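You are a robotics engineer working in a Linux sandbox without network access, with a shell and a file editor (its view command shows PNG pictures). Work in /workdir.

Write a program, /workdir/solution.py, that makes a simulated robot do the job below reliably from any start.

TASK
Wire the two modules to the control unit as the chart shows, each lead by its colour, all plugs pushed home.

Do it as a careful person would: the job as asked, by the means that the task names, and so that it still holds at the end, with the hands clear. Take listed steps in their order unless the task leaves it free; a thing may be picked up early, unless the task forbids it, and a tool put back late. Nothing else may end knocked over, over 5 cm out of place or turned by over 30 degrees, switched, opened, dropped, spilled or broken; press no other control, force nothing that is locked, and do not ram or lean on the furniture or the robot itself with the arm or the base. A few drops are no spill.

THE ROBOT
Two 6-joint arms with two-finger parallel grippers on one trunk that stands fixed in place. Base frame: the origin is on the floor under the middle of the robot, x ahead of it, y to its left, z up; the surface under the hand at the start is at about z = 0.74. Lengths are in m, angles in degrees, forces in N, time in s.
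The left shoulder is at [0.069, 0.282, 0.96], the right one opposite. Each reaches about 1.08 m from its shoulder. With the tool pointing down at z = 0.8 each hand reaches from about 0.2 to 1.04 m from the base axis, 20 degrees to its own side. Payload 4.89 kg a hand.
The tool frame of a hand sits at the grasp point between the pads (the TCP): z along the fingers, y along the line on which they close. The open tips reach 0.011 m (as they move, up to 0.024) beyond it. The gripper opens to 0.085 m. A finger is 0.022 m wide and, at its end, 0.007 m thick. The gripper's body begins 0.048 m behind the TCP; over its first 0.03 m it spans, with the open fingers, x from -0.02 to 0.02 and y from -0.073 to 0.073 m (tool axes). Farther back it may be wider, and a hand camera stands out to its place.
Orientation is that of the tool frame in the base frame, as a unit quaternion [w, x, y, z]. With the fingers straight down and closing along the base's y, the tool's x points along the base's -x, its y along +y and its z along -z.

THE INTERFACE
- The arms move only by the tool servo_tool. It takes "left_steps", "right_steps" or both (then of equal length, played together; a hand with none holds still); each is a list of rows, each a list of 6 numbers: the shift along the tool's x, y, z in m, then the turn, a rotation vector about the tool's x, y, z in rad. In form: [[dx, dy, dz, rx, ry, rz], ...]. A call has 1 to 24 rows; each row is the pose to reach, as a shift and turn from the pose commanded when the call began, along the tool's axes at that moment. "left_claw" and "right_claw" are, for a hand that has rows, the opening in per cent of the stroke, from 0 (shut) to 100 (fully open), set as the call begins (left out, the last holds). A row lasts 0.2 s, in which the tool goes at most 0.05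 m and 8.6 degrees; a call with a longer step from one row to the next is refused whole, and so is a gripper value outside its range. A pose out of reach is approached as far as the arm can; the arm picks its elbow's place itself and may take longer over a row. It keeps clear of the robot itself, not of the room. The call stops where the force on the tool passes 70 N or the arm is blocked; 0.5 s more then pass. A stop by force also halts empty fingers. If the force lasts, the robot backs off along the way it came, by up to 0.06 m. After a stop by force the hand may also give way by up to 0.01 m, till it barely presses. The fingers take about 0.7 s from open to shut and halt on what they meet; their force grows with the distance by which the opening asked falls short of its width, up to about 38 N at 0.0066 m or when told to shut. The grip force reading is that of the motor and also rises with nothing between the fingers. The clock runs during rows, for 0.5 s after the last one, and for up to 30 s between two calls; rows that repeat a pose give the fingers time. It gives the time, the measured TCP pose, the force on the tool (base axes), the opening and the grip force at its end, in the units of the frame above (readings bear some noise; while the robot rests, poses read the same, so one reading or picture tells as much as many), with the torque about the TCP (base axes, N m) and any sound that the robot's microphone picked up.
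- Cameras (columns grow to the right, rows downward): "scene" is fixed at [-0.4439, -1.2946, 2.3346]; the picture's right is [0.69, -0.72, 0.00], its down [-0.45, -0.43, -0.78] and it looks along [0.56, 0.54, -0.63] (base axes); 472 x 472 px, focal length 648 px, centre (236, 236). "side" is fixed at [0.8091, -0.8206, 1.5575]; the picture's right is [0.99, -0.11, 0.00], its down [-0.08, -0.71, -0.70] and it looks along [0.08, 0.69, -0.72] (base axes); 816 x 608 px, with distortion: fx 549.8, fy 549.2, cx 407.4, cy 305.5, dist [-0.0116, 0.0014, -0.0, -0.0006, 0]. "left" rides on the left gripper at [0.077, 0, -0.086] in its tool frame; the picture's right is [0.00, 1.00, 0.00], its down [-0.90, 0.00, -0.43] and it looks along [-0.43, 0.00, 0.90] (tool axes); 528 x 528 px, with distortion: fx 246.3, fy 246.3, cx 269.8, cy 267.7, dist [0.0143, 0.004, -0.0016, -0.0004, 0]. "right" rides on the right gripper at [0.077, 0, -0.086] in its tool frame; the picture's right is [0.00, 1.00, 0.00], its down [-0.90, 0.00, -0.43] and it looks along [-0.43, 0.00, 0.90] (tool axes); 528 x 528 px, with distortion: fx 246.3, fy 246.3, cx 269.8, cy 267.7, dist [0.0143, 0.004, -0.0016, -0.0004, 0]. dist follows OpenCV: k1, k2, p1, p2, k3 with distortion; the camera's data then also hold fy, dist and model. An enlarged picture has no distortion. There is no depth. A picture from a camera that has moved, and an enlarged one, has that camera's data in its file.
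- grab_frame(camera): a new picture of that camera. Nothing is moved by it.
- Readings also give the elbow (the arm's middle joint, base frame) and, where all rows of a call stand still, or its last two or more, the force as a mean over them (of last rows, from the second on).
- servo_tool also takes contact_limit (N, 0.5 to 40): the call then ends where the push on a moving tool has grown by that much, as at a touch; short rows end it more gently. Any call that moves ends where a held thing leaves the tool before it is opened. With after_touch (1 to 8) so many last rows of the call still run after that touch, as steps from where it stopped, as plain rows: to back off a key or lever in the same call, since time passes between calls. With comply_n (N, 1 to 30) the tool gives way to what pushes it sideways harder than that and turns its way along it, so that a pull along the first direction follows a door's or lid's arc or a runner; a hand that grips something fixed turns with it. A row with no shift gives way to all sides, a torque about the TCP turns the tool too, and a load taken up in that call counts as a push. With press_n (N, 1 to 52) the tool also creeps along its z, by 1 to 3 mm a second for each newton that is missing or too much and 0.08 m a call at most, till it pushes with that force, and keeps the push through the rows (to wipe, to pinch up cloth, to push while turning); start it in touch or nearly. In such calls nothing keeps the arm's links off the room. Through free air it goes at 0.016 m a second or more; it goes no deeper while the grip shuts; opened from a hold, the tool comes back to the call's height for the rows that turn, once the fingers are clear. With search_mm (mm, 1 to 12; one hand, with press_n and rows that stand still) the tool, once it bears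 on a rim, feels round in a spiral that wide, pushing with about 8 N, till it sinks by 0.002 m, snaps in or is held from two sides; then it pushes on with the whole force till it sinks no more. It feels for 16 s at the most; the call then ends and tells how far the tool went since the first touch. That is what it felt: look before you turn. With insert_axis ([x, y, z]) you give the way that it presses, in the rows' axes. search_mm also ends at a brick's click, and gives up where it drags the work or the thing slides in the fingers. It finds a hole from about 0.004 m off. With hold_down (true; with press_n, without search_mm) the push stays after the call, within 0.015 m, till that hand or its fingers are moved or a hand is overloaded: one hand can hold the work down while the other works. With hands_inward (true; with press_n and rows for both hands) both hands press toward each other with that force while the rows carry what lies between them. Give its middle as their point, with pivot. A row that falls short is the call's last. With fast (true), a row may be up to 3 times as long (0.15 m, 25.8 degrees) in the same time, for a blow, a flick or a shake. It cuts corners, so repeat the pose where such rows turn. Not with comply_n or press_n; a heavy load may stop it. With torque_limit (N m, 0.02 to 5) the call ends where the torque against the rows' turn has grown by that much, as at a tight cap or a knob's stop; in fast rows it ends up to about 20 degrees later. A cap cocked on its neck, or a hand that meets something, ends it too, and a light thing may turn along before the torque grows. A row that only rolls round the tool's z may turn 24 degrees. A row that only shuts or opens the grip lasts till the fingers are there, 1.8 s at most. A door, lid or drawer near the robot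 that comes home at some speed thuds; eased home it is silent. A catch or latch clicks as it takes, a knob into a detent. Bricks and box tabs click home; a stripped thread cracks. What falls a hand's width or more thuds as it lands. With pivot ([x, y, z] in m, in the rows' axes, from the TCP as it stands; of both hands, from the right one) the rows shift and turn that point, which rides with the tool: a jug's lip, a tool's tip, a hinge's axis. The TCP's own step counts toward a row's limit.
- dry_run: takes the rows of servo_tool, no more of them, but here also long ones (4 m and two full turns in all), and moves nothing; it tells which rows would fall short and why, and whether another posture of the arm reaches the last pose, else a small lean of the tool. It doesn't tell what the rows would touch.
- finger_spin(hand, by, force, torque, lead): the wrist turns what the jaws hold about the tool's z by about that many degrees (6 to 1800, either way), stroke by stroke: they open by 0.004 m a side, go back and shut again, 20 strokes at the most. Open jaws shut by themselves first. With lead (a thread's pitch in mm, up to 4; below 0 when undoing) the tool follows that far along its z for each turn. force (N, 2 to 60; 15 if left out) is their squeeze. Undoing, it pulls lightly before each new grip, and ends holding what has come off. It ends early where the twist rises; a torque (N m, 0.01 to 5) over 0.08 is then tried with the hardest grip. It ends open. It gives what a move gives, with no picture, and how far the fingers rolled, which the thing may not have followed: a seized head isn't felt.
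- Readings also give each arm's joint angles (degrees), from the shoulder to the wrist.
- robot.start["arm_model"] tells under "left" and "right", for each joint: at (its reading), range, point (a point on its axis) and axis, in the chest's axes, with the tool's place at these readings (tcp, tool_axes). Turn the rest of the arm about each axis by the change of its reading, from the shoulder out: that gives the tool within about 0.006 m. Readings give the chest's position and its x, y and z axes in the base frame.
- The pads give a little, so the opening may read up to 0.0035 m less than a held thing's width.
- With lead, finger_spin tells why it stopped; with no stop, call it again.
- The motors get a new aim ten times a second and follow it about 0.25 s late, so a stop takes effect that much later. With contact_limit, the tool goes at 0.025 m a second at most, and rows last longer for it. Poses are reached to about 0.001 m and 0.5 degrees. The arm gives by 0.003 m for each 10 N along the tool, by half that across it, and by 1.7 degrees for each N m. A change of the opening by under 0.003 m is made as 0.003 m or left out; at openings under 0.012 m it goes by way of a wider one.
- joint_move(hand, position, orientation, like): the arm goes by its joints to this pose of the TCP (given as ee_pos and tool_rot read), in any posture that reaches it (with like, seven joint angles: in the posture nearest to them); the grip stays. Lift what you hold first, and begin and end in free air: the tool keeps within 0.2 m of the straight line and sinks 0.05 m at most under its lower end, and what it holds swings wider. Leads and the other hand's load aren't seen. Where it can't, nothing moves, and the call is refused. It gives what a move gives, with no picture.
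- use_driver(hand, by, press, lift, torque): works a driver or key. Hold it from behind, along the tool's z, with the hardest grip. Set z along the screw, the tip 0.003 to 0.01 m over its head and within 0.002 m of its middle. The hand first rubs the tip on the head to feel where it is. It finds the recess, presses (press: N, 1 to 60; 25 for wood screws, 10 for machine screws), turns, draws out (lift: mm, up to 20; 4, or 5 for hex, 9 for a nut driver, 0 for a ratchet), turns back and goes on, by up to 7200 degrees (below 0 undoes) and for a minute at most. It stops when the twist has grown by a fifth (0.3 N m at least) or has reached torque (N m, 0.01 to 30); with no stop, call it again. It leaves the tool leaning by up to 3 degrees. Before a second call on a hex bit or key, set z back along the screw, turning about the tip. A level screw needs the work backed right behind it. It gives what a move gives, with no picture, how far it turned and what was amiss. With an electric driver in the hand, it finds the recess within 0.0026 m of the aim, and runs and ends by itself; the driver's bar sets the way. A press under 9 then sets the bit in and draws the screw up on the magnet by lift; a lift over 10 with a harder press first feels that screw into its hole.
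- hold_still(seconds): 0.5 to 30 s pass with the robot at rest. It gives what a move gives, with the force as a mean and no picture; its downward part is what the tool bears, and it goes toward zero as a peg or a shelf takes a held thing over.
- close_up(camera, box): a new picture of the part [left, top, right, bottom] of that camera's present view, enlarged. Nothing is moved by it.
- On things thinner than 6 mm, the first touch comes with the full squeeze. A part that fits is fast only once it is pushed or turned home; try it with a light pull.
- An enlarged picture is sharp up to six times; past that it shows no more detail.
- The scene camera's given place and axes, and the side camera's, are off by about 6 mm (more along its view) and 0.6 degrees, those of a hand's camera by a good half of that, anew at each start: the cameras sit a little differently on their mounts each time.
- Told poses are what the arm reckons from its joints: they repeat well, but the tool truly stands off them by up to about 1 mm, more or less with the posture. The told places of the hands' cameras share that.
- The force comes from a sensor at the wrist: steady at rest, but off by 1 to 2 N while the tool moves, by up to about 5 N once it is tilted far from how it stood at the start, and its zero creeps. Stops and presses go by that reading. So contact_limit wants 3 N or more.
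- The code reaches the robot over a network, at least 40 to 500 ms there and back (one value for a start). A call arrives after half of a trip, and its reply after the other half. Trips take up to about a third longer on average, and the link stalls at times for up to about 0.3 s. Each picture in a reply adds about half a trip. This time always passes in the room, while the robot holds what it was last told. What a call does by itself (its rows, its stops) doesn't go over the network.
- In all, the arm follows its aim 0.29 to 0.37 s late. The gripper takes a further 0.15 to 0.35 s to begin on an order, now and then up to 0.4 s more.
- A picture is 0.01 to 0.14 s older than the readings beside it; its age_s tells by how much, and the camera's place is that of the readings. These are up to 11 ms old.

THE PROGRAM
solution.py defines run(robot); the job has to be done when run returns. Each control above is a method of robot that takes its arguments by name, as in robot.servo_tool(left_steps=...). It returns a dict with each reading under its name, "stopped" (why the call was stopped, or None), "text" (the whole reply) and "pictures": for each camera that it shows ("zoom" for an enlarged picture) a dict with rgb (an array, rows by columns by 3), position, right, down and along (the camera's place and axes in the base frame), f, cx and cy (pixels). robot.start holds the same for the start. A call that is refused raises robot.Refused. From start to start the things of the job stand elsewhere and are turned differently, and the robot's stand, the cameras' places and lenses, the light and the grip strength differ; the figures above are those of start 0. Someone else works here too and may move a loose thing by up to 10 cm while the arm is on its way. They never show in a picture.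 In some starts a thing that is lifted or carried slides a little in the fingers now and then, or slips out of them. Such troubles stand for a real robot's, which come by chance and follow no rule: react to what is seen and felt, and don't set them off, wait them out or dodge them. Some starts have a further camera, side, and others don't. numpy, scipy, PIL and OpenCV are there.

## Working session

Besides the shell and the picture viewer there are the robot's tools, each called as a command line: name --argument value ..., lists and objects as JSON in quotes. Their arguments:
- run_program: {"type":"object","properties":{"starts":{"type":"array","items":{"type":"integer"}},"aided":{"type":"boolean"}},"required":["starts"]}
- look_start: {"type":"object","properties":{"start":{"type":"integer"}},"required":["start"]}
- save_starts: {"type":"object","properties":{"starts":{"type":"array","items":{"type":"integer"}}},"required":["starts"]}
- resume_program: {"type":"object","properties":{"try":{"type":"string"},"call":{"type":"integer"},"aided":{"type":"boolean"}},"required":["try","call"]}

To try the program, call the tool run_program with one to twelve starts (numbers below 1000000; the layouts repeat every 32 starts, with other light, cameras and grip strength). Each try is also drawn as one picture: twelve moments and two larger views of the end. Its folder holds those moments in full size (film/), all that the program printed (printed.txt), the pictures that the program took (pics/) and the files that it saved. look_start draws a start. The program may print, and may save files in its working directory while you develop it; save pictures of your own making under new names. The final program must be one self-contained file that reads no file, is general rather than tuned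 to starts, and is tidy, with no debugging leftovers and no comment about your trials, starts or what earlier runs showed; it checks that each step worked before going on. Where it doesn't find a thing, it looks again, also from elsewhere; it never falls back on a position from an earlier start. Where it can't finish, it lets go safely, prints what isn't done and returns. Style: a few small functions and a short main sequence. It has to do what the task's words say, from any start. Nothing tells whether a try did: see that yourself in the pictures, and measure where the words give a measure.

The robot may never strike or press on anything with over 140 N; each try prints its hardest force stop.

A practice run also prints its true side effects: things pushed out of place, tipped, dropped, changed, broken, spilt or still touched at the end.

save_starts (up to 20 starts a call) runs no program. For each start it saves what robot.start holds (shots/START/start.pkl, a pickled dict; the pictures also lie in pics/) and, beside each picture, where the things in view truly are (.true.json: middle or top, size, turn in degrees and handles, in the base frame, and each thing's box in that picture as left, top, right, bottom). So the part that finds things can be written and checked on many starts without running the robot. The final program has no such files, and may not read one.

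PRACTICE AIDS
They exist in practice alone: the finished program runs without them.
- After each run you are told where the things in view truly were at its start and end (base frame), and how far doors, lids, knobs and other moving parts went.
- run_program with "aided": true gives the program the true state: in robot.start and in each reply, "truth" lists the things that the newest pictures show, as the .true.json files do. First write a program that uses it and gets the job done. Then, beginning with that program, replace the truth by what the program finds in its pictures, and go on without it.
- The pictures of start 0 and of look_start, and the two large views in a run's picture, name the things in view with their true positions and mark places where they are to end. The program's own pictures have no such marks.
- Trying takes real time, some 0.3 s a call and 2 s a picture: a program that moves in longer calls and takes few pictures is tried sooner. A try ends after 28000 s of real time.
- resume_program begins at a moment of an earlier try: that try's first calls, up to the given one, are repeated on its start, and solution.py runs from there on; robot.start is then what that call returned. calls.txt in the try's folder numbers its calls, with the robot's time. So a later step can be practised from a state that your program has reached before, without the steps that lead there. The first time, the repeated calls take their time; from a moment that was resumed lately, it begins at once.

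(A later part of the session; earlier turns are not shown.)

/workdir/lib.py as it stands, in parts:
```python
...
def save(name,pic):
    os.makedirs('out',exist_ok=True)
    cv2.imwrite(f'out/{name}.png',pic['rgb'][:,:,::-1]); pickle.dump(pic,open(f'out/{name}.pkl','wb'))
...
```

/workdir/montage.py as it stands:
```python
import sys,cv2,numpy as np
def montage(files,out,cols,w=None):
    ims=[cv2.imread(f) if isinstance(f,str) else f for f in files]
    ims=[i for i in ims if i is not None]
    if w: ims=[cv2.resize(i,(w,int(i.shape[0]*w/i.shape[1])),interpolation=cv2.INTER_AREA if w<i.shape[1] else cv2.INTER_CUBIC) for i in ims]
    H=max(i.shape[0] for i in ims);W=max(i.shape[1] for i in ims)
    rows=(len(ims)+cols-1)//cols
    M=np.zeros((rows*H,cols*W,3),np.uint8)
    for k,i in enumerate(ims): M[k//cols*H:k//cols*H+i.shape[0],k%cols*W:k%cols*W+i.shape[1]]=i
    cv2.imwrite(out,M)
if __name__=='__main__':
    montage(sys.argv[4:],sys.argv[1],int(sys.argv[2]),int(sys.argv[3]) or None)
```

run_program --starts '[16,17,18,19,20,21,22,23,24,25,26,27]'

```text
start 16: the program ran to its end; ended at 706 s after 376 calls; force stops 0; side effects: none; picture: runs/016_start16/film.png
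truly, at the start (base frame, m): red lead middle [1.055, 0.444, 0.744]; red plug middle [0.954, 0.436, 0.748], turned 115.0 degrees; red plug middle [0.983, 0.372, 0.748], turned 115.0 degrees; blue lead middle [0.786, 0.114, 0.743]; blue plug middle [0.744, 0.397, 0.748], turned 8.0 degrees; blue plug middle [0.826, -0.17, 0.748], turned -172.0 degrees; black lead middle [1.036, -0.379, 0.744]; black plug middle [0.934, -0.373, 0.748], turned 107.0 degrees; black plug middle [0.955, -0.44, 0.748], turned 107.0 degrees; blue lead middle [0.678, 0.055, 0.743]; blue plug middle [0.65, 0.34, 0.748], turned 6.0 degrees; blue plug middle [0.705, -0.23, 0.748], turned -174.0 degrees; orange lead middle [0.739, -0.127, 0.743]; orange plug middle [0.747, 0.157, 0.748], turned -1.0 degrees; orange plug middle [0.734, -0.412, 0.748], turned 179.0 degrees
truly, at the end (base frame, m): red lead middle [0.758, 0.102, 0.764]; red plug middle [0.855, 0.05, 0.783], turned -90.0 degrees; red plug middle [0.842, 0.174, 0.783], turned -78.0 degrees; blue lead middle [0.728, 0.027, 0.758]; blue plug middle [0.835, 0.218, 0.783], turned -79.0 degrees; blue plug middle [0.856, -0.151, 0.783], turned -90.0 degrees; black lead middle [0.783, -0.168, 0.771]; black plug middle [0.855, -0.285, 0.783], turned -91.0 degrees; black plug middle [0.855, -0.051, 0.783], turned -89.0 degrees; blue lead middle [0.703, 0.116, 0.759]; blue plug middle [0.826, 0.262, 0.783], turned -79.0 degrees; blue plug middle [0.857, 0.0, 0.783], turned -90.0 degrees; orange lead middle [0.735, -0.061, 0.759]; orange plug middle [0.851, 0.13, 0.783], turned -79.0 degrees; orange plug middle [0.855, -0.24, 0.783], turned -90.0 degrees

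start 17: the program ran to its end; ended at 824 s after 406 calls; force stops 0; side effects: none; picture: runs/016_start17/film.png
truly, at the start (base frame, m): red lead middle [0.996, 0.394, 0.744]; red plug middle [0.899, 0.423, 0.748], turned 93.0 degrees; red plug middle [0.903, 0.353, 0.748], turned 93.0 degrees; blue lead middle [0.776, 0.087, 0.743]; blue plug middle [0.781, 0.373, 0.748], turned -1.0 degrees; blue plug middle [0.77, -0.199, 0.748], turned 179.0 degrees; black lead middle [0.935, -0.431, 0.744]; black plug middle [0.844, -0.384, 0.748], turned 83.0 degrees; black plug middle [0.835, -0.454, 0.748], turned 83.0 degrees; blue lead middle [0.722, 0.063, 0.743]; blue plug middle [0.738, 0.349, 0.748], turned -5.0 degrees; blue plug middle [0.709, -0.223, 0.748], turned 177.0 degrees; orange lead middle [0.747, -0.094, 0.743]; orange plug middle [0.738, 0.19, 0.748], turned 2.0 degrees; orange plug middle [0.758, -0.379, 0.748], turned -178.0 degrees
truly, at the end (base frame, m): red lead middle [0.744, 0.12, 0.764]; red plug middle [0.834, 0.052, 0.783], turned -93.0 degrees; red plug middle [0.83, 0.196, 0.783], turned -93.0 degrees; blue lead middle [0.724, 0.041, 0.757]; blue plug middle [0.831, 0.242, 0.783], turned -89.0 degrees; blue plug middle [0.835, -0.153, 0.783], turned -91.0 degrees; black lead middle [0.761, -0.167, 0.771]; black plug middle [0.832, -0.288, 0.783], turned -93.0 degrees; black plug middle [0.83, -0.048, 0.783], turned -90.0 degrees; blue lead middle [0.697, 0.144, 0.759]; blue plug middle [0.83, 0.287, 0.783], turned -88.0 degrees; blue plug middle [0.834, 0.002, 0.783], turned -92.0 degrees; orange lead middle [0.723, -0.046, 0.761]; orange plug middle [0.831, 0.152, 0.783], turned -88.0 degrees; orange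 plug middle [0.832, -0.243, 0.783], turned -90.0 degrees

start 18: the program ran to its end; ended at 906 s after 433 calls; force stops 0; side effects: none; picture: runs/016_start18/film.png
truly, at the start (base frame, m): red lead middle [0.989, 0.464, 0.744]; red plug middle [0.891, 0.437, 0.748], turned 125.0 degrees; red plug middle [0.932, 0.38, 0.748], turned 125.0 degrees; blue lead middle [0.83, 0.104, 0.743]; blue plug middle [0.799, 0.387, 0.748], turned 0.0 degrees; blue plug middle [0.838, -0.177, 0.748], turned 172.0 degrees; black lead middle [0.977, -0.482, 0.744]; black plug middle [0.896, -0.42, 0.748], turned 73.0 degrees; black plug middle [0.875, -0.487, 0.748], turned 73.0 degrees; blue lead middle [0.804, 0.02, 0.744]; blue plug middle [0.846, 0.303, 0.748], turned -13.0 degrees; blue plug middle [0.795, -0.265, 0.748], turned -179.0 degrees; orange lead middle [0.731, 0.035, 0.743]; orange plug middle [0.732, 0.32, 0.748], turned 0.0 degrees; orange plug middle [0.731, -0.249, 0.748], turned 180.0 degrees; first string module middle [0.97, 0.217, 0.786], turned -90.0 degrees
truly, at the end (base frame, m): red lead middle [0.765, 0.123, 0.768]; red plug middle [0.856, 0.05, 0.783], turned -91.0 degrees; red plug middle [0.855, 0.194, 0.783], turned -89.0 degrees; blue lead middle [0.747, 0.067, 0.749]; blue plug middle [0.856, 0.239, 0.783], turned -90.0 degrees; blue plug middle [0.831, -0.182, 0.748], turned -155.0 degrees; black lead middle [0.765, -0.154, 0.77]; black plug middle [0.829, -0.27, 0.783], turned -95.0 degrees; black plug middle [0.855, -0.05, 0.783], turned -89.0 degrees; blue lead middle [0.734, 0.112, 0.757]; blue plug middle [0.857, 0.284, 0.783], turned -90.0 degrees; blue plug middle [0.857, 0.0, 0.783], turned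 -90.0 degrees; orange lead middle [0.728, -0.034, 0.761]; orange plug middle [0.855, 0.15, 0.783], turned -90.0 degrees; orange plug middle [0.831, -0.226, 0.783], turned -92.0 degrees
the right arm fell short of its goal
the right arm fell short of its goal
the right arm fell short of its goal
the right arm fell short of its goal
the right arm fell short of its goal
the right arm fell short of its goal
the right arm fell short of its goal
the right arm fell short of its goal
the right arm fell short of its goal
the right arm fell short of its goal
the right arm fell short of its goal
the right arm fell short of its goal
the right arm fell short of its goal
Not done: the blue plug for B IN isn't home.

start 19: the program ran to its end; ended at 785 s after 405 calls; force stops 0; side effects: none; picture: runs/016_start19/film.png
truly, at the start (base frame, m): red lead middle [0.912, 0.456, 0.744]; red plug middle [0.813, 0.476, 0.748], turned 98.0 degrees; red plug middle [0.823, 0.407, 0.748], turned 98.0 degrees; blue lead middle [0.77, 0.119, 0.743]; blue plug middle [0.719, 0.4, 0.748], turned 15.0 degrees; blue plug middle [0.815, -0.164, 0.748], turned -170.0 degrees; black lead middle [0.858, -0.383, 0.744]; black plug middle [0.756, -0.391, 0.748], turned 115.0 degrees; black plug middle [0.785, -0.455, 0.748], turned 115.0 degrees; blue lead middle [0.656, 0.046, 0.743]; blue plug middle [0.646, 0.333, 0.748], turned 2.0 degrees; blue plug middle [0.666, -0.24, 0.748], turned -178.0 degrees; orange lead middle [0.756, 0.023, 0.743]; orange plug middle [0.727, 0.306, 0.748], turned 5.0 degrees; orange plug middle [0.785, -0.26, 0.748], turned -174.0 degrees; first string module middle [0.954, 0.213, 0.786], turned -90.0 degrees
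truly, at the end (base frame, m): red lead middle [0.753, 0.115, 0.766]; red plug middle [0.847, 0.045, 0.783], turned -89.0 degrees; red plug middle [0.838, 0.191, 0.783], turned -88.0 degrees; blue lead middle [0.732, 0.04, 0.758]; blue plug middle [0.84, 0.236, 0.783], turned -90.0 degrees; blue plug middle [0.849, -0.151, 0.783], turned -94.0 degrees; black lead middle [0.77, -0.168, 0.769]; black plug middle [0.84, -0.285, 0.783], turned -96.0 degrees; black plug middle [0.85, -0.056, 0.783], turned -86.0 degrees; blue lead middle [0.711, 0.135, 0.759]; blue plug middle [0.841, 0.281, 0.783], turned -90.0 degrees; blue plug middle [0.85, -0.005, 0.783], turned -88.0 degrees; orange lead middle [0.73, -0.045, 0.76]; orange plug middle [0.838, 0.147, 0.783], turned -90.0 degrees; orange plug middle [0.843, -0.241, 0.783], turned -93.0 degrees
the fingers didn't close squarely on the red plug for A +
the right hand was caught on its way

start 20: the program ran to its end; ended at 1069 s after 547 calls; force stops 0; side effects: none; picture: runs/016_start20/film.png
truly, at the start (base frame, m): red lead middle [0.944, 0.48, 0.744]; red plug middle [0.847, 0.451, 0.748], turned 127.0 degrees; red plug middle [0.888, 0.395, 0.748], turned 127.0 degrees; blue lead middle [0.759, 0.095, 0.743]; blue plug middle [0.739, 0.381, 0.748], turned 4.0 degrees; blue plug middle [0.778, -0.191, 0.748], turned -176.0 degrees; black lead middle [0.963, -0.368, 0.744]; black plug middle [0.861, -0.374, 0.748], turned 114.0 degrees; black plug middle [0.889, -0.438, 0.748], turned 114.0 degrees; blue lead middle [0.817, 0.007, 0.743]; blue plug middle [0.817, 0.293, 0.748], turned 0.0 degrees; blue plug middle [0.818, -0.28, 0.748], turned -180.0 degrees; orange lead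 middle [0.704, 0.051, 0.743]; orange plug middle [0.689, 0.335, 0.748], turned 3.0 degrees; orange plug middle [0.721, -0.234, 0.748], turned -177.0 degrees; first string module middle [0.954, 0.222, 0.786], turned -89.0 degrees
truly, at the end (base frame, m): red lead middle [0.756, 0.125, 0.767]; red plug middle [0.855, 0.059, 0.782], turned -92.0 degrees; red plug middle [0.839, 0.197, 0.783], turned -88.0 degrees; blue lead middle [0.711, 0.145, 0.757]; blue plug middle [0.839, 0.288, 0.783], turned -89.0 degrees; blue plug middle [0.857, 0.008, 0.783], turned -91.0 degrees; black lead middle [0.791, -0.164, 0.777]; black plug middle [0.84, -0.279, 0.784], turned -96.0 degrees; black plug middle [0.855, -0.043, 0.783], turned -87.0 degrees; blue lead middle [0.734, 0.05, 0.761]; blue plug middle [0.84, 0.242, 0.783], turned -89.0 degrees; blue plug middle [0.854, -0.145, 0.783], turned -96.0 degrees; orange lead middle [0.732, -0.039, 0.757]; orange plug middle [0.839, 0.153, 0.783], turned -89.0 degrees; orange plug middle [0.845, -0.234, 0.783], turned -95.0 degrees
stopped in row 3 (right hand): the held thing left the tool; the commanded pose is now the measured one
the blue plug for B IN slipped out
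the black plug for B - isn't where it was
the black plug for B - isn't where it was
the black plug for B - isn't where it was
the black plug for B - isn't where it was

start 21: the program ran to its end; ended at 993 s after 456 calls; force stops 0; side effects: none; picture: runs/016_start21/film.png
truly, at the start (base frame, m): red lead middle [0.989, 0.379, 0.744]; red plug middle [0.888, 0.392, 0.748], turned 102.0 degrees; red plug middle [0.903, 0.324, 0.748], turned 102.0 degrees; blue lead middle [0.778, 0.026, 0.745]; blue plug middle [0.805, 0.309, 0.748], turned -8.0 degrees; blue plug middle [0.761, -0.258, 0.748], turned 177.0 degrees; black lead middle [0.943, -0.433, 0.744]; black plug middle [0.847, -0.399, 0.748], turned 91.0 degrees; black plug middle [0.848, -0.469, 0.748], turned 91.0 degrees; blue lead middle [0.718, 0.081, 0.743]; blue plug middle [0.724, 0.367, 0.748], turned -1.0 degrees; blue plug middle [0.713, -0.206, 0.748], turned 179.0 degrees; orange lead middle [0.78, -0.158, 0.745]; orange plug middle [0.808, 0.123, 0.748], turned -8.0 degrees; orange plug middle [0.758, -0.441, 0.748], turned 175.0 degrees; second string module middle [0.949, -0.259, 0.786], turned -92.0 degrees
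truly, at the end (base frame, m): red lead middle [0.731, 0.088, 0.763]; red plug middle [0.819, 0.02, 0.783], turned -96.0 degrees; red plug middle [0.825, 0.147, 0.783], turned -89.0 degrees; blue lead middle [0.722, 0.012, 0.763]; blue plug middle [0.826, 0.191, 0.783], turned -89.0 degrees; blue plug middle [0.838, -0.188, 0.783], turned -92.0 degrees; black lead middle [0.753, -0.2, 0.768]; black plug middle [0.831, -0.322, 0.783], turned -95.0 degrees; black plug middle [0.807, -0.08, 0.783], turned -95.0 degrees; blue lead middle [0.682, 0.109, 0.759]; blue plug middle [0.825, 0.236, 0.783], turned -89.0 degrees; blue plug middle [0.815, -0.03, 0.783], turned -96.0 degrees; orange lead middle [0.738, -0.103, 0.767]; orange plug middle [0.825, 0.101, 0.783], turned -88.0 degrees; orange plug middle [0.833, -0.278, 0.783], turned -92.0 degrees

start 22: the program ran to its end; ended at 811 s after 405 calls; force stops 0; side effects: none; picture: runs/016_start22/film.png
truly, at the start (base frame, m): red lead middle [1.01, 0.38, 0.744]; red plug middle [0.909, 0.395, 0.748], turned 102.0 degrees; red plug middle [0.923, 0.326, 0.748], turned 102.0 degrees; blue lead middle [0.811, -0.045, 0.743]; blue plug middle [0.828, 0.241, 0.748], turned -4.0 degrees; blue plug middle [0.793, -0.331, 0.748], turned 176.0 degrees; black lead middle [1.027, -0.519, 0.744]; black plug middle [0.926, -0.511, 0.748], turned 105.0 degrees; black plug middle [0.944, -0.578, 0.748], turned 105.0 degrees; blue lead middle [0.657, -0.135, 0.743]; blue plug middle [0.631, 0.15, 0.748], turned 5.0 degrees; blue plug middle [0.683, -0.421, 0.748], turned -175.0 degrees; orange lead middle [0.766, -0.15, 0.743]; orange plug middle [0.763, 0.135, 0.748], turned 1.0 degrees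; orange plug middle [0.772, -0.435, 0.748], turned -179.0 degrees; first string module middle [0.966, 0.114, 0.786], turned -87.0 degrees
truly, at the end (base frame, m): red lead middle [0.764, 0.016, 0.763]; red plug middle [0.855, -0.05, 0.782], turned -92.0 degrees; red plug middle [0.852, 0.085, 0.783], turned -86.0 degrees; blue lead middle [0.73, -0.056, 0.758]; blue plug middle [0.852, 0.131, 0.783], turned -87.0 degrees; blue plug middle [0.848, -0.233, 0.783], turned -94.0 degrees; black lead middle [0.768, -0.254, 0.77]; black plug middle [0.837, -0.367, 0.783], turned -96.0 degrees; black plug middle [0.855, -0.151, 0.783], turned -89.0 degrees; blue lead middle [0.717, 0.034, 0.759]; blue plug middle [0.85, 0.176, 0.783], turned -87.0 degrees; blue plug middle [0.857, -0.1, 0.783], turned -90.0 degrees; orange lead middle [0.73, -0.138, 0.758]; orange plug middle [0.854, 0.041, 0.783], turned -87.0 degrees; orange plug middle [0.84, -0.323, 0.783], turned -94.0 degrees
stopped in row 5 (right hand): the held thing left the tool; the commanded pose is now the measured one
the blue plug for B IN slipped out

start 23: the program ran to its end; ended at 684 s after 377 calls; force stops 0; side effects: none; picture: runs/016_start23/film.png
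truly, at the start (base frame, m): red lead middle [1.006, 0.412, 0.744]; red plug middle [0.92, 0.466, 0.748], turned 78.0 degrees; red plug middle [0.905, 0.398, 0.748], turned 78.0 degrees; blue lead middle [0.776, 0.057, 0.743]; blue plug middle [0.743, 0.341, 0.748], turned 6.0 degrees; blue plug middle [0.808, -0.228, 0.748], turned -174.0 degrees; black lead middle [0.943, -0.392, 0.744]; black plug middle [0.844, -0.367, 0.748], turned 96.0 degrees; black plug middle [0.851, -0.436, 0.748], turned 96.0 degrees; blue lead middle [0.723, 0.111, 0.744]; blue plug middle [0.696, 0.394, 0.748], turned 13.0 degrees; blue plug middle [0.688, -0.171, 0.748], turned 166.0 degrees; orange lead middle [0.731, -0.061, 0.743]; orange plug middle [0.666, 0.211, 0.748], turned 5.0 degrees; orange plug middle [0.755, -0.336, 0.748], turned 166.0 degrees; second string module middle [0.97, -0.218, 0.786], turned -90.0 degrees
truly, at the end (base frame, m): red lead middle [0.762, 0.123, 0.767]; red plug middle [0.856, 0.05, 0.783], turned -91.0 degrees; red plug middle [0.846, 0.2, 0.783], turned -89.0 degrees; blue lead middle [0.747, 0.039, 0.756]; blue plug middle [0.848, 0.245, 0.783], turned -90.0 degrees; blue plug middle [0.857, -0.149, 0.783], turned -91.0 degrees; black lead middle [0.782, -0.167, 0.77]; black plug middle [0.854, -0.283, 0.783], turned -93.0 degrees; black plug middle [0.855, -0.051, 0.783], turned -88.0 degrees; blue lead middle [0.719, 0.145, 0.757]; blue plug middle [0.848, 0.29, 0.783], turned -90.0 degrees; blue plug middle [0.857, 0.0, 0.783], turned -90.0 degrees; orange lead middle [0.742, -0.043, 0.762]; orange plug middle [0.846, 0.155, 0.783], turned -90.0 degrees; orange plug middle [0.855, -0.24, 0.783], turned -90.0 degrees

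start 24: the program ran to its end; ended at 943 s after 444 calls; force stops 0; side effects: none; picture: runs/016_start24/film.png
truly, at the start (base frame, m): red lead middle [0.905, 0.317, 0.744]; red plug middle [0.815, 0.364, 0.748], turned 83.0 degrees; red plug middle [0.806, 0.294, 0.748], turned 83.0 degrees; blue lead middle [0.794, -0.092, 0.743]; blue plug middle [0.796, 0.194, 0.748], turned -1.0 degrees; blue plug middle [0.791, -0.379, 0.748], turned 179.0 degrees; black lead middle [1.02, -0.525, 0.744]; black plug middle [0.919, -0.51, 0.748], turned 102.0 degrees; black plug middle [0.934, -0.579, 0.748], turned 102.0 degrees; blue lead middle [0.702, -0.103, 0.743]; blue plug middle [0.711, 0.183, 0.748], turned -2.0 degrees; blue plug middle [0.693, -0.389, 0.748], turned 178.0 degrees; orange lead middle [0.751, -0.185, 0.743]; orange plug middle [0.758, 0.099, 0.748], turned -1.0 degrees; orange plug middle [0.746, -0.47, 0.748], turned 179.0 degrees
truly, at the end (base frame, m): red lead middle [0.765, 0.023, 0.766]; red plug middle [0.855, -0.05, 0.783], turned -91.0 degrees; red plug middle [0.855, 0.094, 0.783], turned -89.0 degrees; blue lead middle [0.746, -0.059, 0.758]; blue plug middle [0.856, 0.139, 0.783], turned -89.0 degrees; blue plug middle [0.856, -0.25, 0.783], turned -91.0 degrees; black lead middle [0.782, -0.267, 0.77]; black plug middle [0.854, -0.385, 0.783], turned -93.0 degrees; black plug middle [0.855, -0.151, 0.783], turned -88.0 degrees; blue lead middle [0.722, 0.041, 0.759]; blue plug middle [0.857, 0.184, 0.783], turned -90.0 degrees; blue plug middle [0.856, -0.101, 0.783], turned -90.0 degrees; orange lead middle [0.745, -0.146, 0.76]; orange plug middle [0.855, 0.049, 0.783], turned -89.0 degrees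; orange plug middle [0.855, -0.341, 0.783], turned -90.0 degrees
the right arm fell short of its goal

start 25: the program ran to its end; ended at 936 s after 476 calls; force stops 0; side effects: none; picture: runs/016_start25/film.png
truly, at the start (base frame, m): red lead middle [1.054, 0.367, 0.744]; red plug middle [0.983, 0.431, 0.748], turned 61.0 degrees; red plug middle [0.949, 0.37, 0.748], turned 61.0 degrees; blue lead middle [0.8, 0.158, 0.743]; blue plug middle [0.816, 0.444, 0.748], turned -3.0 degrees; blue plug middle [0.783, -0.128, 0.748], turned 177.0 degrees; black lead middle [0.915, -0.397, 0.744]; black plug middle [0.816, -0.372, 0.748], turned 96.0 degrees; black plug middle [0.824, -0.442, 0.748], turned 96.0 degrees; blue lead middle [0.818, 0.062, 0.743]; blue plug middle [0.83, 0.349, 0.748], turned -2.0 degrees; blue plug middle [0.806, -0.224, 0.748], turned 178.0 degrees; orange lead middle [0.71, -0.096, 0.743]; orange plug middle [0.737, 0.188, 0.748], turned -5.0 degrees; orange plug middle [0.684, -0.38, 0.748], turned 175.0 degrees
truly, at the end (base frame, m): red lead middle [0.751, 0.128, 0.769]; red plug middle [0.827, 0.058, 0.783], turned -97.0 degrees; red plug middle [0.855, 0.195, 0.783], turned -90.0 degrees; blue lead middle [0.746, 0.05, 0.761]; blue plug middle [0.857, 0.24, 0.783], turned -90.0 degrees; blue plug middle [0.856, -0.15, 0.783], turned -90.0 degrees; black lead middle [0.769, -0.165, 0.771]; black plug middle [0.854, -0.285, 0.783], turned -92.0 degrees; black plug middle [0.817, -0.043, 0.783], turned -93.0 degrees; blue lead middle [0.723, 0.113, 0.76]; blue plug middle [0.856, 0.284, 0.783], turned -88.0 degrees; blue plug middle [0.824, 0.007, 0.783], turned -95.0 degrees; orange lead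 middle [0.743, -0.045, 0.769]; orange plug middle [0.855, 0.15, 0.783], turned -89.0 degrees; orange plug middle [0.855, -0.24, 0.783], turned -90.0 degrees

start 26: the program ran to its end; ended at 803 s after 402 calls; force stops 0; side effects: none; picture: runs/016_start26/film.png
truly, at the start (base frame, m): red lead middle [0.917, 0.374, 0.744]; red plug middle [0.823, 0.413, 0.748], turned 87.0 degrees; red plug middle [0.82, 0.343, 0.748], turned 87.0 degrees; blue lead middle [0.78, -0.011, 0.743]; blue plug middle [0.759, 0.274, 0.748], turned 4.0 degrees; blue plug middle [0.799, -0.297, 0.748], turned -176.0 degrees; black lead middle [1.006, -0.424, 0.744]; black plug middle [0.905, -0.407, 0.748], turned 100.0 degrees; black plug middle [0.918, -0.476, 0.748], turned 100.0 degrees; blue lead middle [0.688, -0.063, 0.743]; blue plug middle [0.682, 0.223, 0.748], turned 1.0 degrees; blue plug middle [0.694, -0.35, 0.748], turned -179.0 degrees; orange lead middle [0.727, -0.013, 0.743]; orange plug middle [0.72, 0.272, 0.748], turned 2.0 degrees; orange plug middle [0.737, -0.297, 0.748], turned -178.0 degrees; first string module middle [0.936, 0.174, 0.786], turned -84.0 degrees
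truly, at the end (base frame, m): red lead middle [0.75, 0.059, 0.768]; red plug middle [0.855, 0.0, 0.783], turned -92.0 degrees; red plug middle [0.823, 0.139, 0.782], turned -82.0 degrees; blue lead middle [0.715, 0.003, 0.758]; blue plug middle [0.821, 0.184, 0.783], turned -84.0 degrees; blue plug middle [0.84, -0.188, 0.783], turned -92.0 degrees; black lead middle [0.771, -0.209, 0.77]; black plug middle [0.837, -0.323, 0.783], turned -91.0 degrees; black plug middle [0.855, -0.101, 0.783], turned -89.0 degrees; blue lead middle [0.701, 0.079, 0.758]; blue plug middle [0.817, 0.229, 0.783], turned -84.0 degrees; blue plug middle [0.857, -0.05, 0.783], turned -90.0 degrees; orange lead middle [0.719, -0.093, 0.76]; orange plug middle [0.829, 0.095, 0.783], turned -84.0 degrees; orange plug middle [0.838, -0.278, 0.783], turned -91.0 degrees

start 27: the program ran to its end; ended at 702 s after 390 calls; force stops 0; side effects: none; picture: runs/016_start27/film.png
truly, at the start (base frame, m): red lead middle [0.923, 0.437, 0.744]; red plug middle [0.822, 0.425, 0.748], turned 116.0 degrees; red plug middle [0.853, 0.363, 0.748], turned 116.0 degrees; blue lead middle [0.784, 0.053, 0.743]; blue plug middle [0.773, 0.339, 0.748], turned 2.0 degrees; blue plug middle [0.793, -0.234, 0.748], turned -178.0 degrees; black lead middle [0.923, -0.467, 0.744]; black plug middle [0.848, -0.398, 0.748], turned 67.0 degrees; black plug middle [0.821, -0.462, 0.748], turned 67.0 degrees; blue lead middle [0.71, 0.137, 0.743]; blue plug middle [0.758, 0.419, 0.748], turned -10.0 degrees; blue plug middle [0.664, -0.146, 0.748], turned 171.0 degrees; orange lead middle [0.724, -0.029, 0.743]; orange plug middle [0.739, 0.255, 0.748], turned -3.0 degrees;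 orange plug middle [0.712, -0.313, 0.748], turned 177.0 degrees
truly, at the end (base frame, m): red lead middle [0.761, 0.126, 0.766]; red plug middle [0.855, 0.051, 0.783], turned -92.0 degrees; red plug middle [0.842, 0.202, 0.783], turned -90.0 degrees; blue lead middle [0.717, 0.053, 0.756]; blue plug middle [0.845, 0.248, 0.783], turned -91.0 degrees; blue plug middle [0.805, -0.142, 0.783], turned -90.0 degrees; black lead middle [0.758, -0.156, 0.772]; black plug middle [0.805, -0.276, 0.783], turned -92.0 degrees; black plug middle [0.856, -0.05, 0.783], turned -89.0 degrees; blue lead middle [0.718, 0.145, 0.759]; blue plug middle [0.846, 0.293, 0.783], turned -91.0 degrees; blue plug middle [0.857, 0.0, 0.783], turned -90.0 degrees; orange lead middle [0.715, -0.034, 0.76]; orange plug middle [0.842, 0.158, 0.783], turned -91.0 degrees; orange plug middle [0.805, -0.232, 0.783], turned -89.0 degrees
```

```bash
cd /workdir; ls runs/016_start18 runs/016_start18/film | head -30; python3 - <<'E'
from PIL import Image
import glob
ims=[]
for s in range(16,28):
    im=Image.open(f'/workdir/runs/016_start{s}/film.png').convert('RGB'); w,h=im.size
    ims.append(im.crop((100,600,540,1000)))
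W=Image.new('RGB',(4*440,3*400))
for k,i in enumerate(ims): W.paste(i,(k%4*440,k//4*400))
W.save('/workdir/tmp/m.png')
print(Image.open(sorted(glob.glob('/workdir/runs/016_start18/film/*'))[0]).size)
E
```

```text
runs/016_start18:
calls.txt
film
film.png
pics
printed.txt
solution.py

runs/016_start18/film:
00_0s.png
01_28s.png
02_69s.png
03_94s.png
04_140s.png
05_179s.png
06_289s.png
07_357s.png
08_503s.png
09_632s.png
10_831s.png
11_906s.png
(640, 400)
```

View /workdir/tmp/m.png

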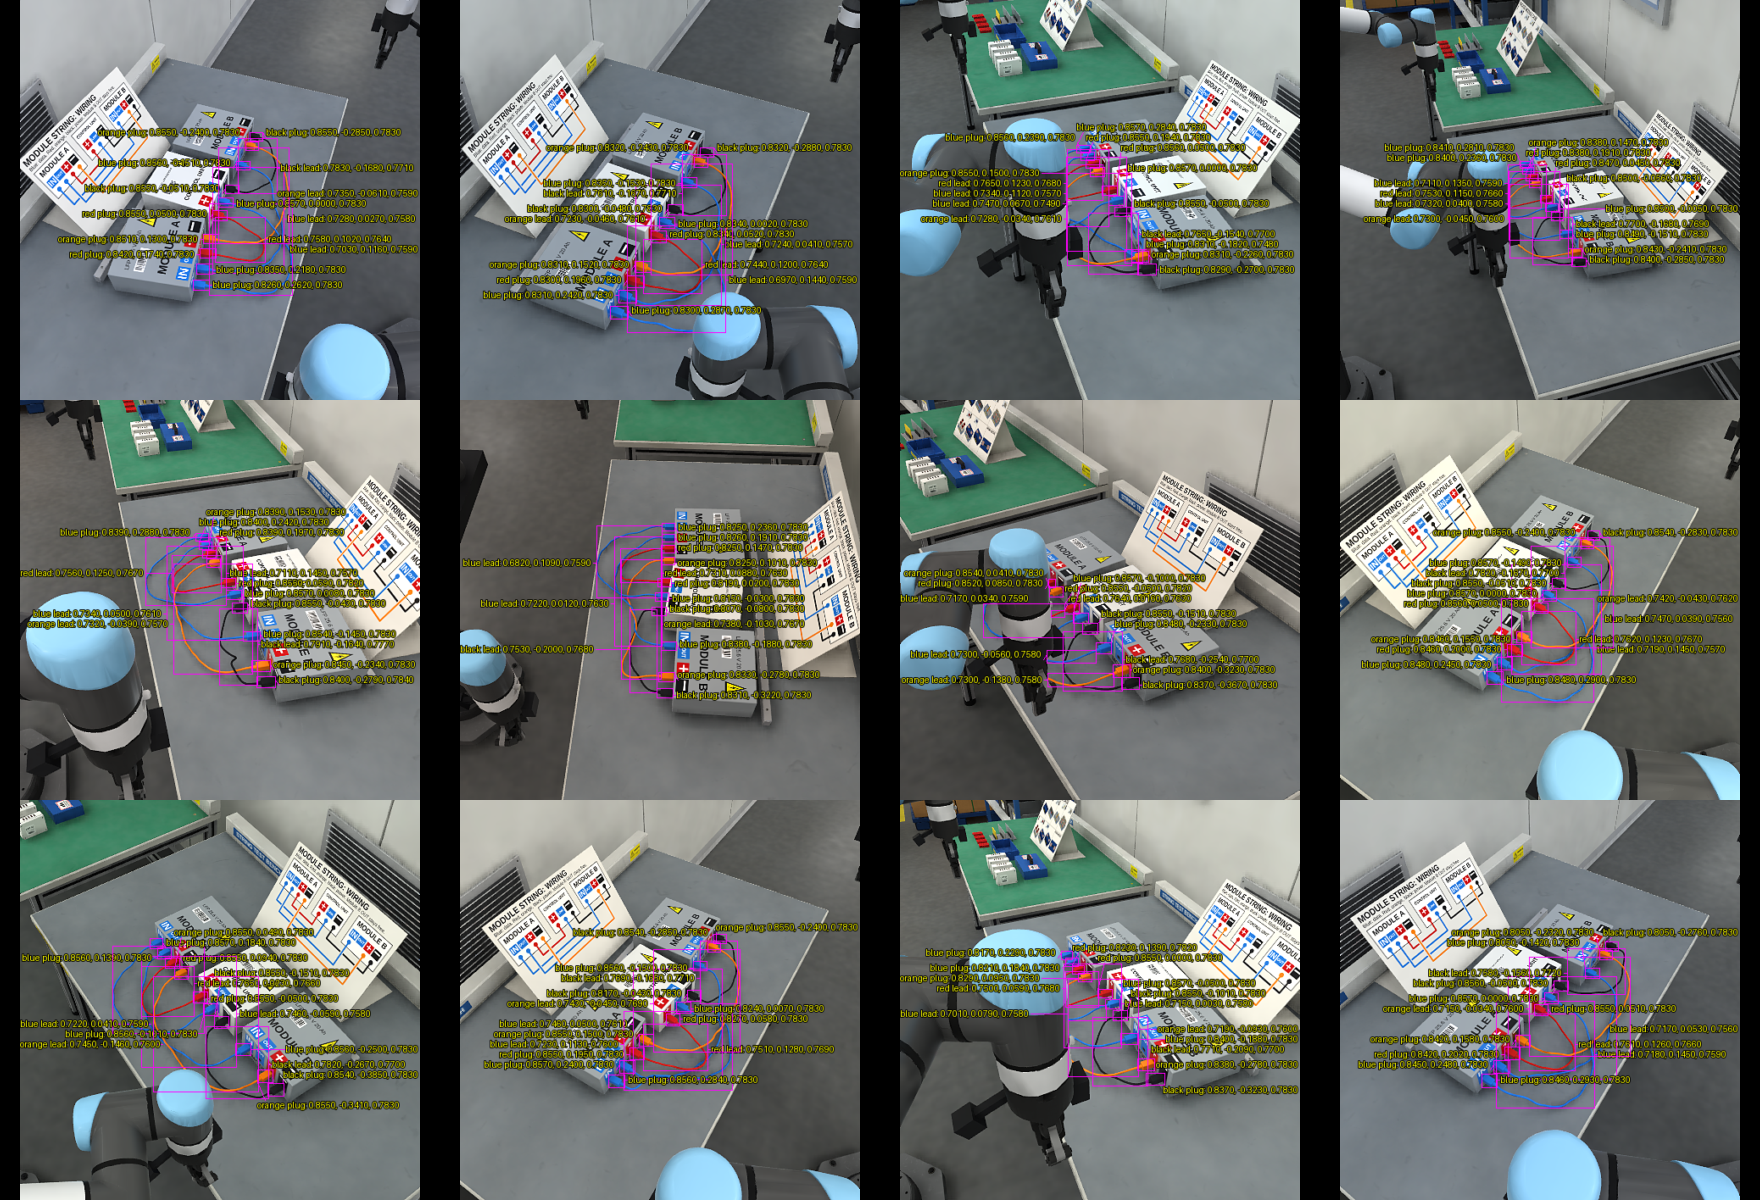

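```bash
cd /workdir; cat > tmp/charts.py <<'E'
import sys,glob,json,os,cv2,numpy as np
from PIL import Image
ims=[]
for run in sys.argv[1:]:
    best=None
    for f in [run+'/film/00_0s.png']:
        im=np.array(Image.open(f).convert('RGB')).astype(int)
        # the chart: the largest bright patch that holds blue, red and orange
        m=((im.min(-1)>0.8*np.percentile(im.min(-1),99.5))).astype(np.uint8)
        m=cv2.morphologyEx(m,cv2.MORPH_CLOSE,np.ones((5,5)))
        n,l,st,_=cv2.connectedComponentsWithStats(m)
        blue=(im[...,2]-im[...,0]>50)
        k=max(range(1,n),key=lambda k:(blue&(l==k)).sum())
        ys,xs=np.nonzero(blue&(l==k)); cx,cy=int(np.median(xs)),int(np.median(ys))
        ims.append(Image.fromarray(im.astype(np.uint8)).crop((cx-80,cy-80,cx+100,cy+70)).resize((468,390),Image.LANCZOS))
W=Image.new('RGB',(4*468,(len(ims)+3)//4*390))
for k,i in enumerate(ims): W.paste(i,(k%4*468,k//4*390))
W.save('/workdir/tmp/m.png')
E
python3 tmp/charts.py runs/016_start*
```

```text
(no output)
```

View /workdir/tmp/m.png

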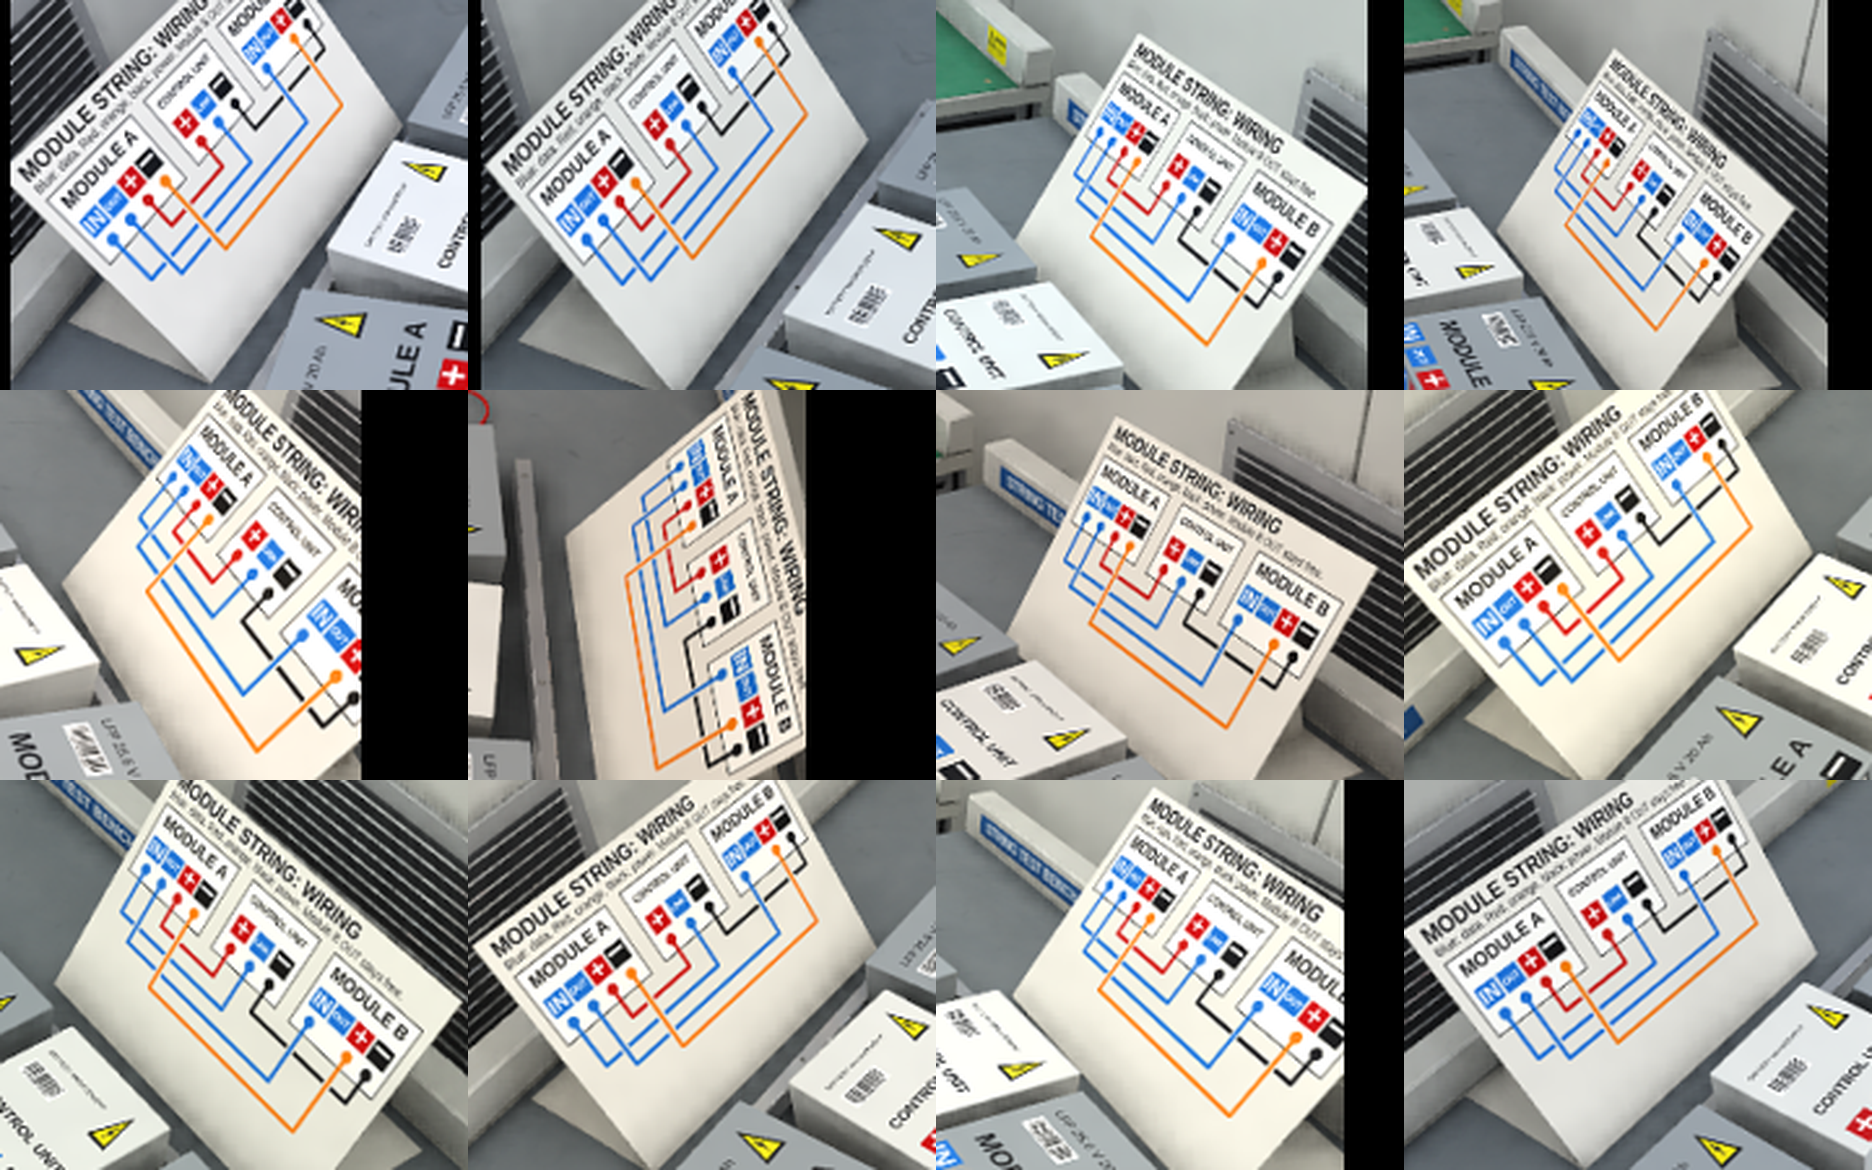

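```bash
cd /workdir; sed -n '26,60p' runs/016_start18/calls.txt | cut -c1-200; ls runs/016_start18/pics | head -30 | tr '\n' ' '; python3 - <<'E'
import sys;sys.path.insert(0,'/workdir')
from montage import montage
import glob,cv2
fs=sorted(glob.glob('/workdir/runs/016_start18/pics/*.png'))
fs=[f for f in fs if '/000_' not in f][10:22]
ims=[]
for f in fs:
    im=cv2.resize(cv2.imread(f),(450,450)); cv2.putText(im,f.split('/')[-1],(5,20),0,0.7,(0,255,255),2); ims.append(im)
montage(ims,'/workdir/tmp/m.png',4,450)
E
```

```text
26 56.4 s servo_tool
27 56.6 s grab_frame
28 57.9 s grab_frame
29 64.4 s servo_tool
30 64.7 s close_up
31 66.3 s servo_tool
32 66.6 s close_up
33 69.5 s servo_tool
34 71.7 s servo_tool
35 76.3 s servo_tool
36 77.7 s servo_tool
37 79.8 s servo_tool
38 81.4 s servo_tool
39 81.6 s grab_frame
40 84.3 s servo_tool
41 88.6 s servo_tool
42 88.9 s grab_frame
43 90.3 s grab_frame
44 94.0 s servo_tool
45 94.2 s close_up
46 95.9 s servo_tool
47 96.2 s close_up
48 99.0 s servo_tool
49 101.6 s servo_tool
50 107.4 s servo_tool
51 108.7 s servo_tool
52 110.5 s servo_tool
53 112.1 s servo_tool
54 114.5 s servo_tool
55 114.8 s grab_frame
56 116.1 s grab_frame
57 118.5 s servo_tool
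58 118.8 s grab_frame
59 122.9 s servo_tool
60 125.4 s servo_tool
000_left.json 000_left.png 000_right.json 000_right.png 000_scene.json 000_scene.png 000_side.json 000_side.png 004_left.json 004_left.png 006_zoom.json 006_zoom.png 009_zoom.json 009_zoom.png 011_zoom.json 011_zoom.png 014_zoom.json 014_zoom.png 018_right.json 018_right.png 020_zoom.json 020_zoom.png 023_zoom.json 023_zoom.png 025_zoom.json 025_zoom.png 028_zoom.json 028_zoom.png 032_left.json 032_left.png 
```

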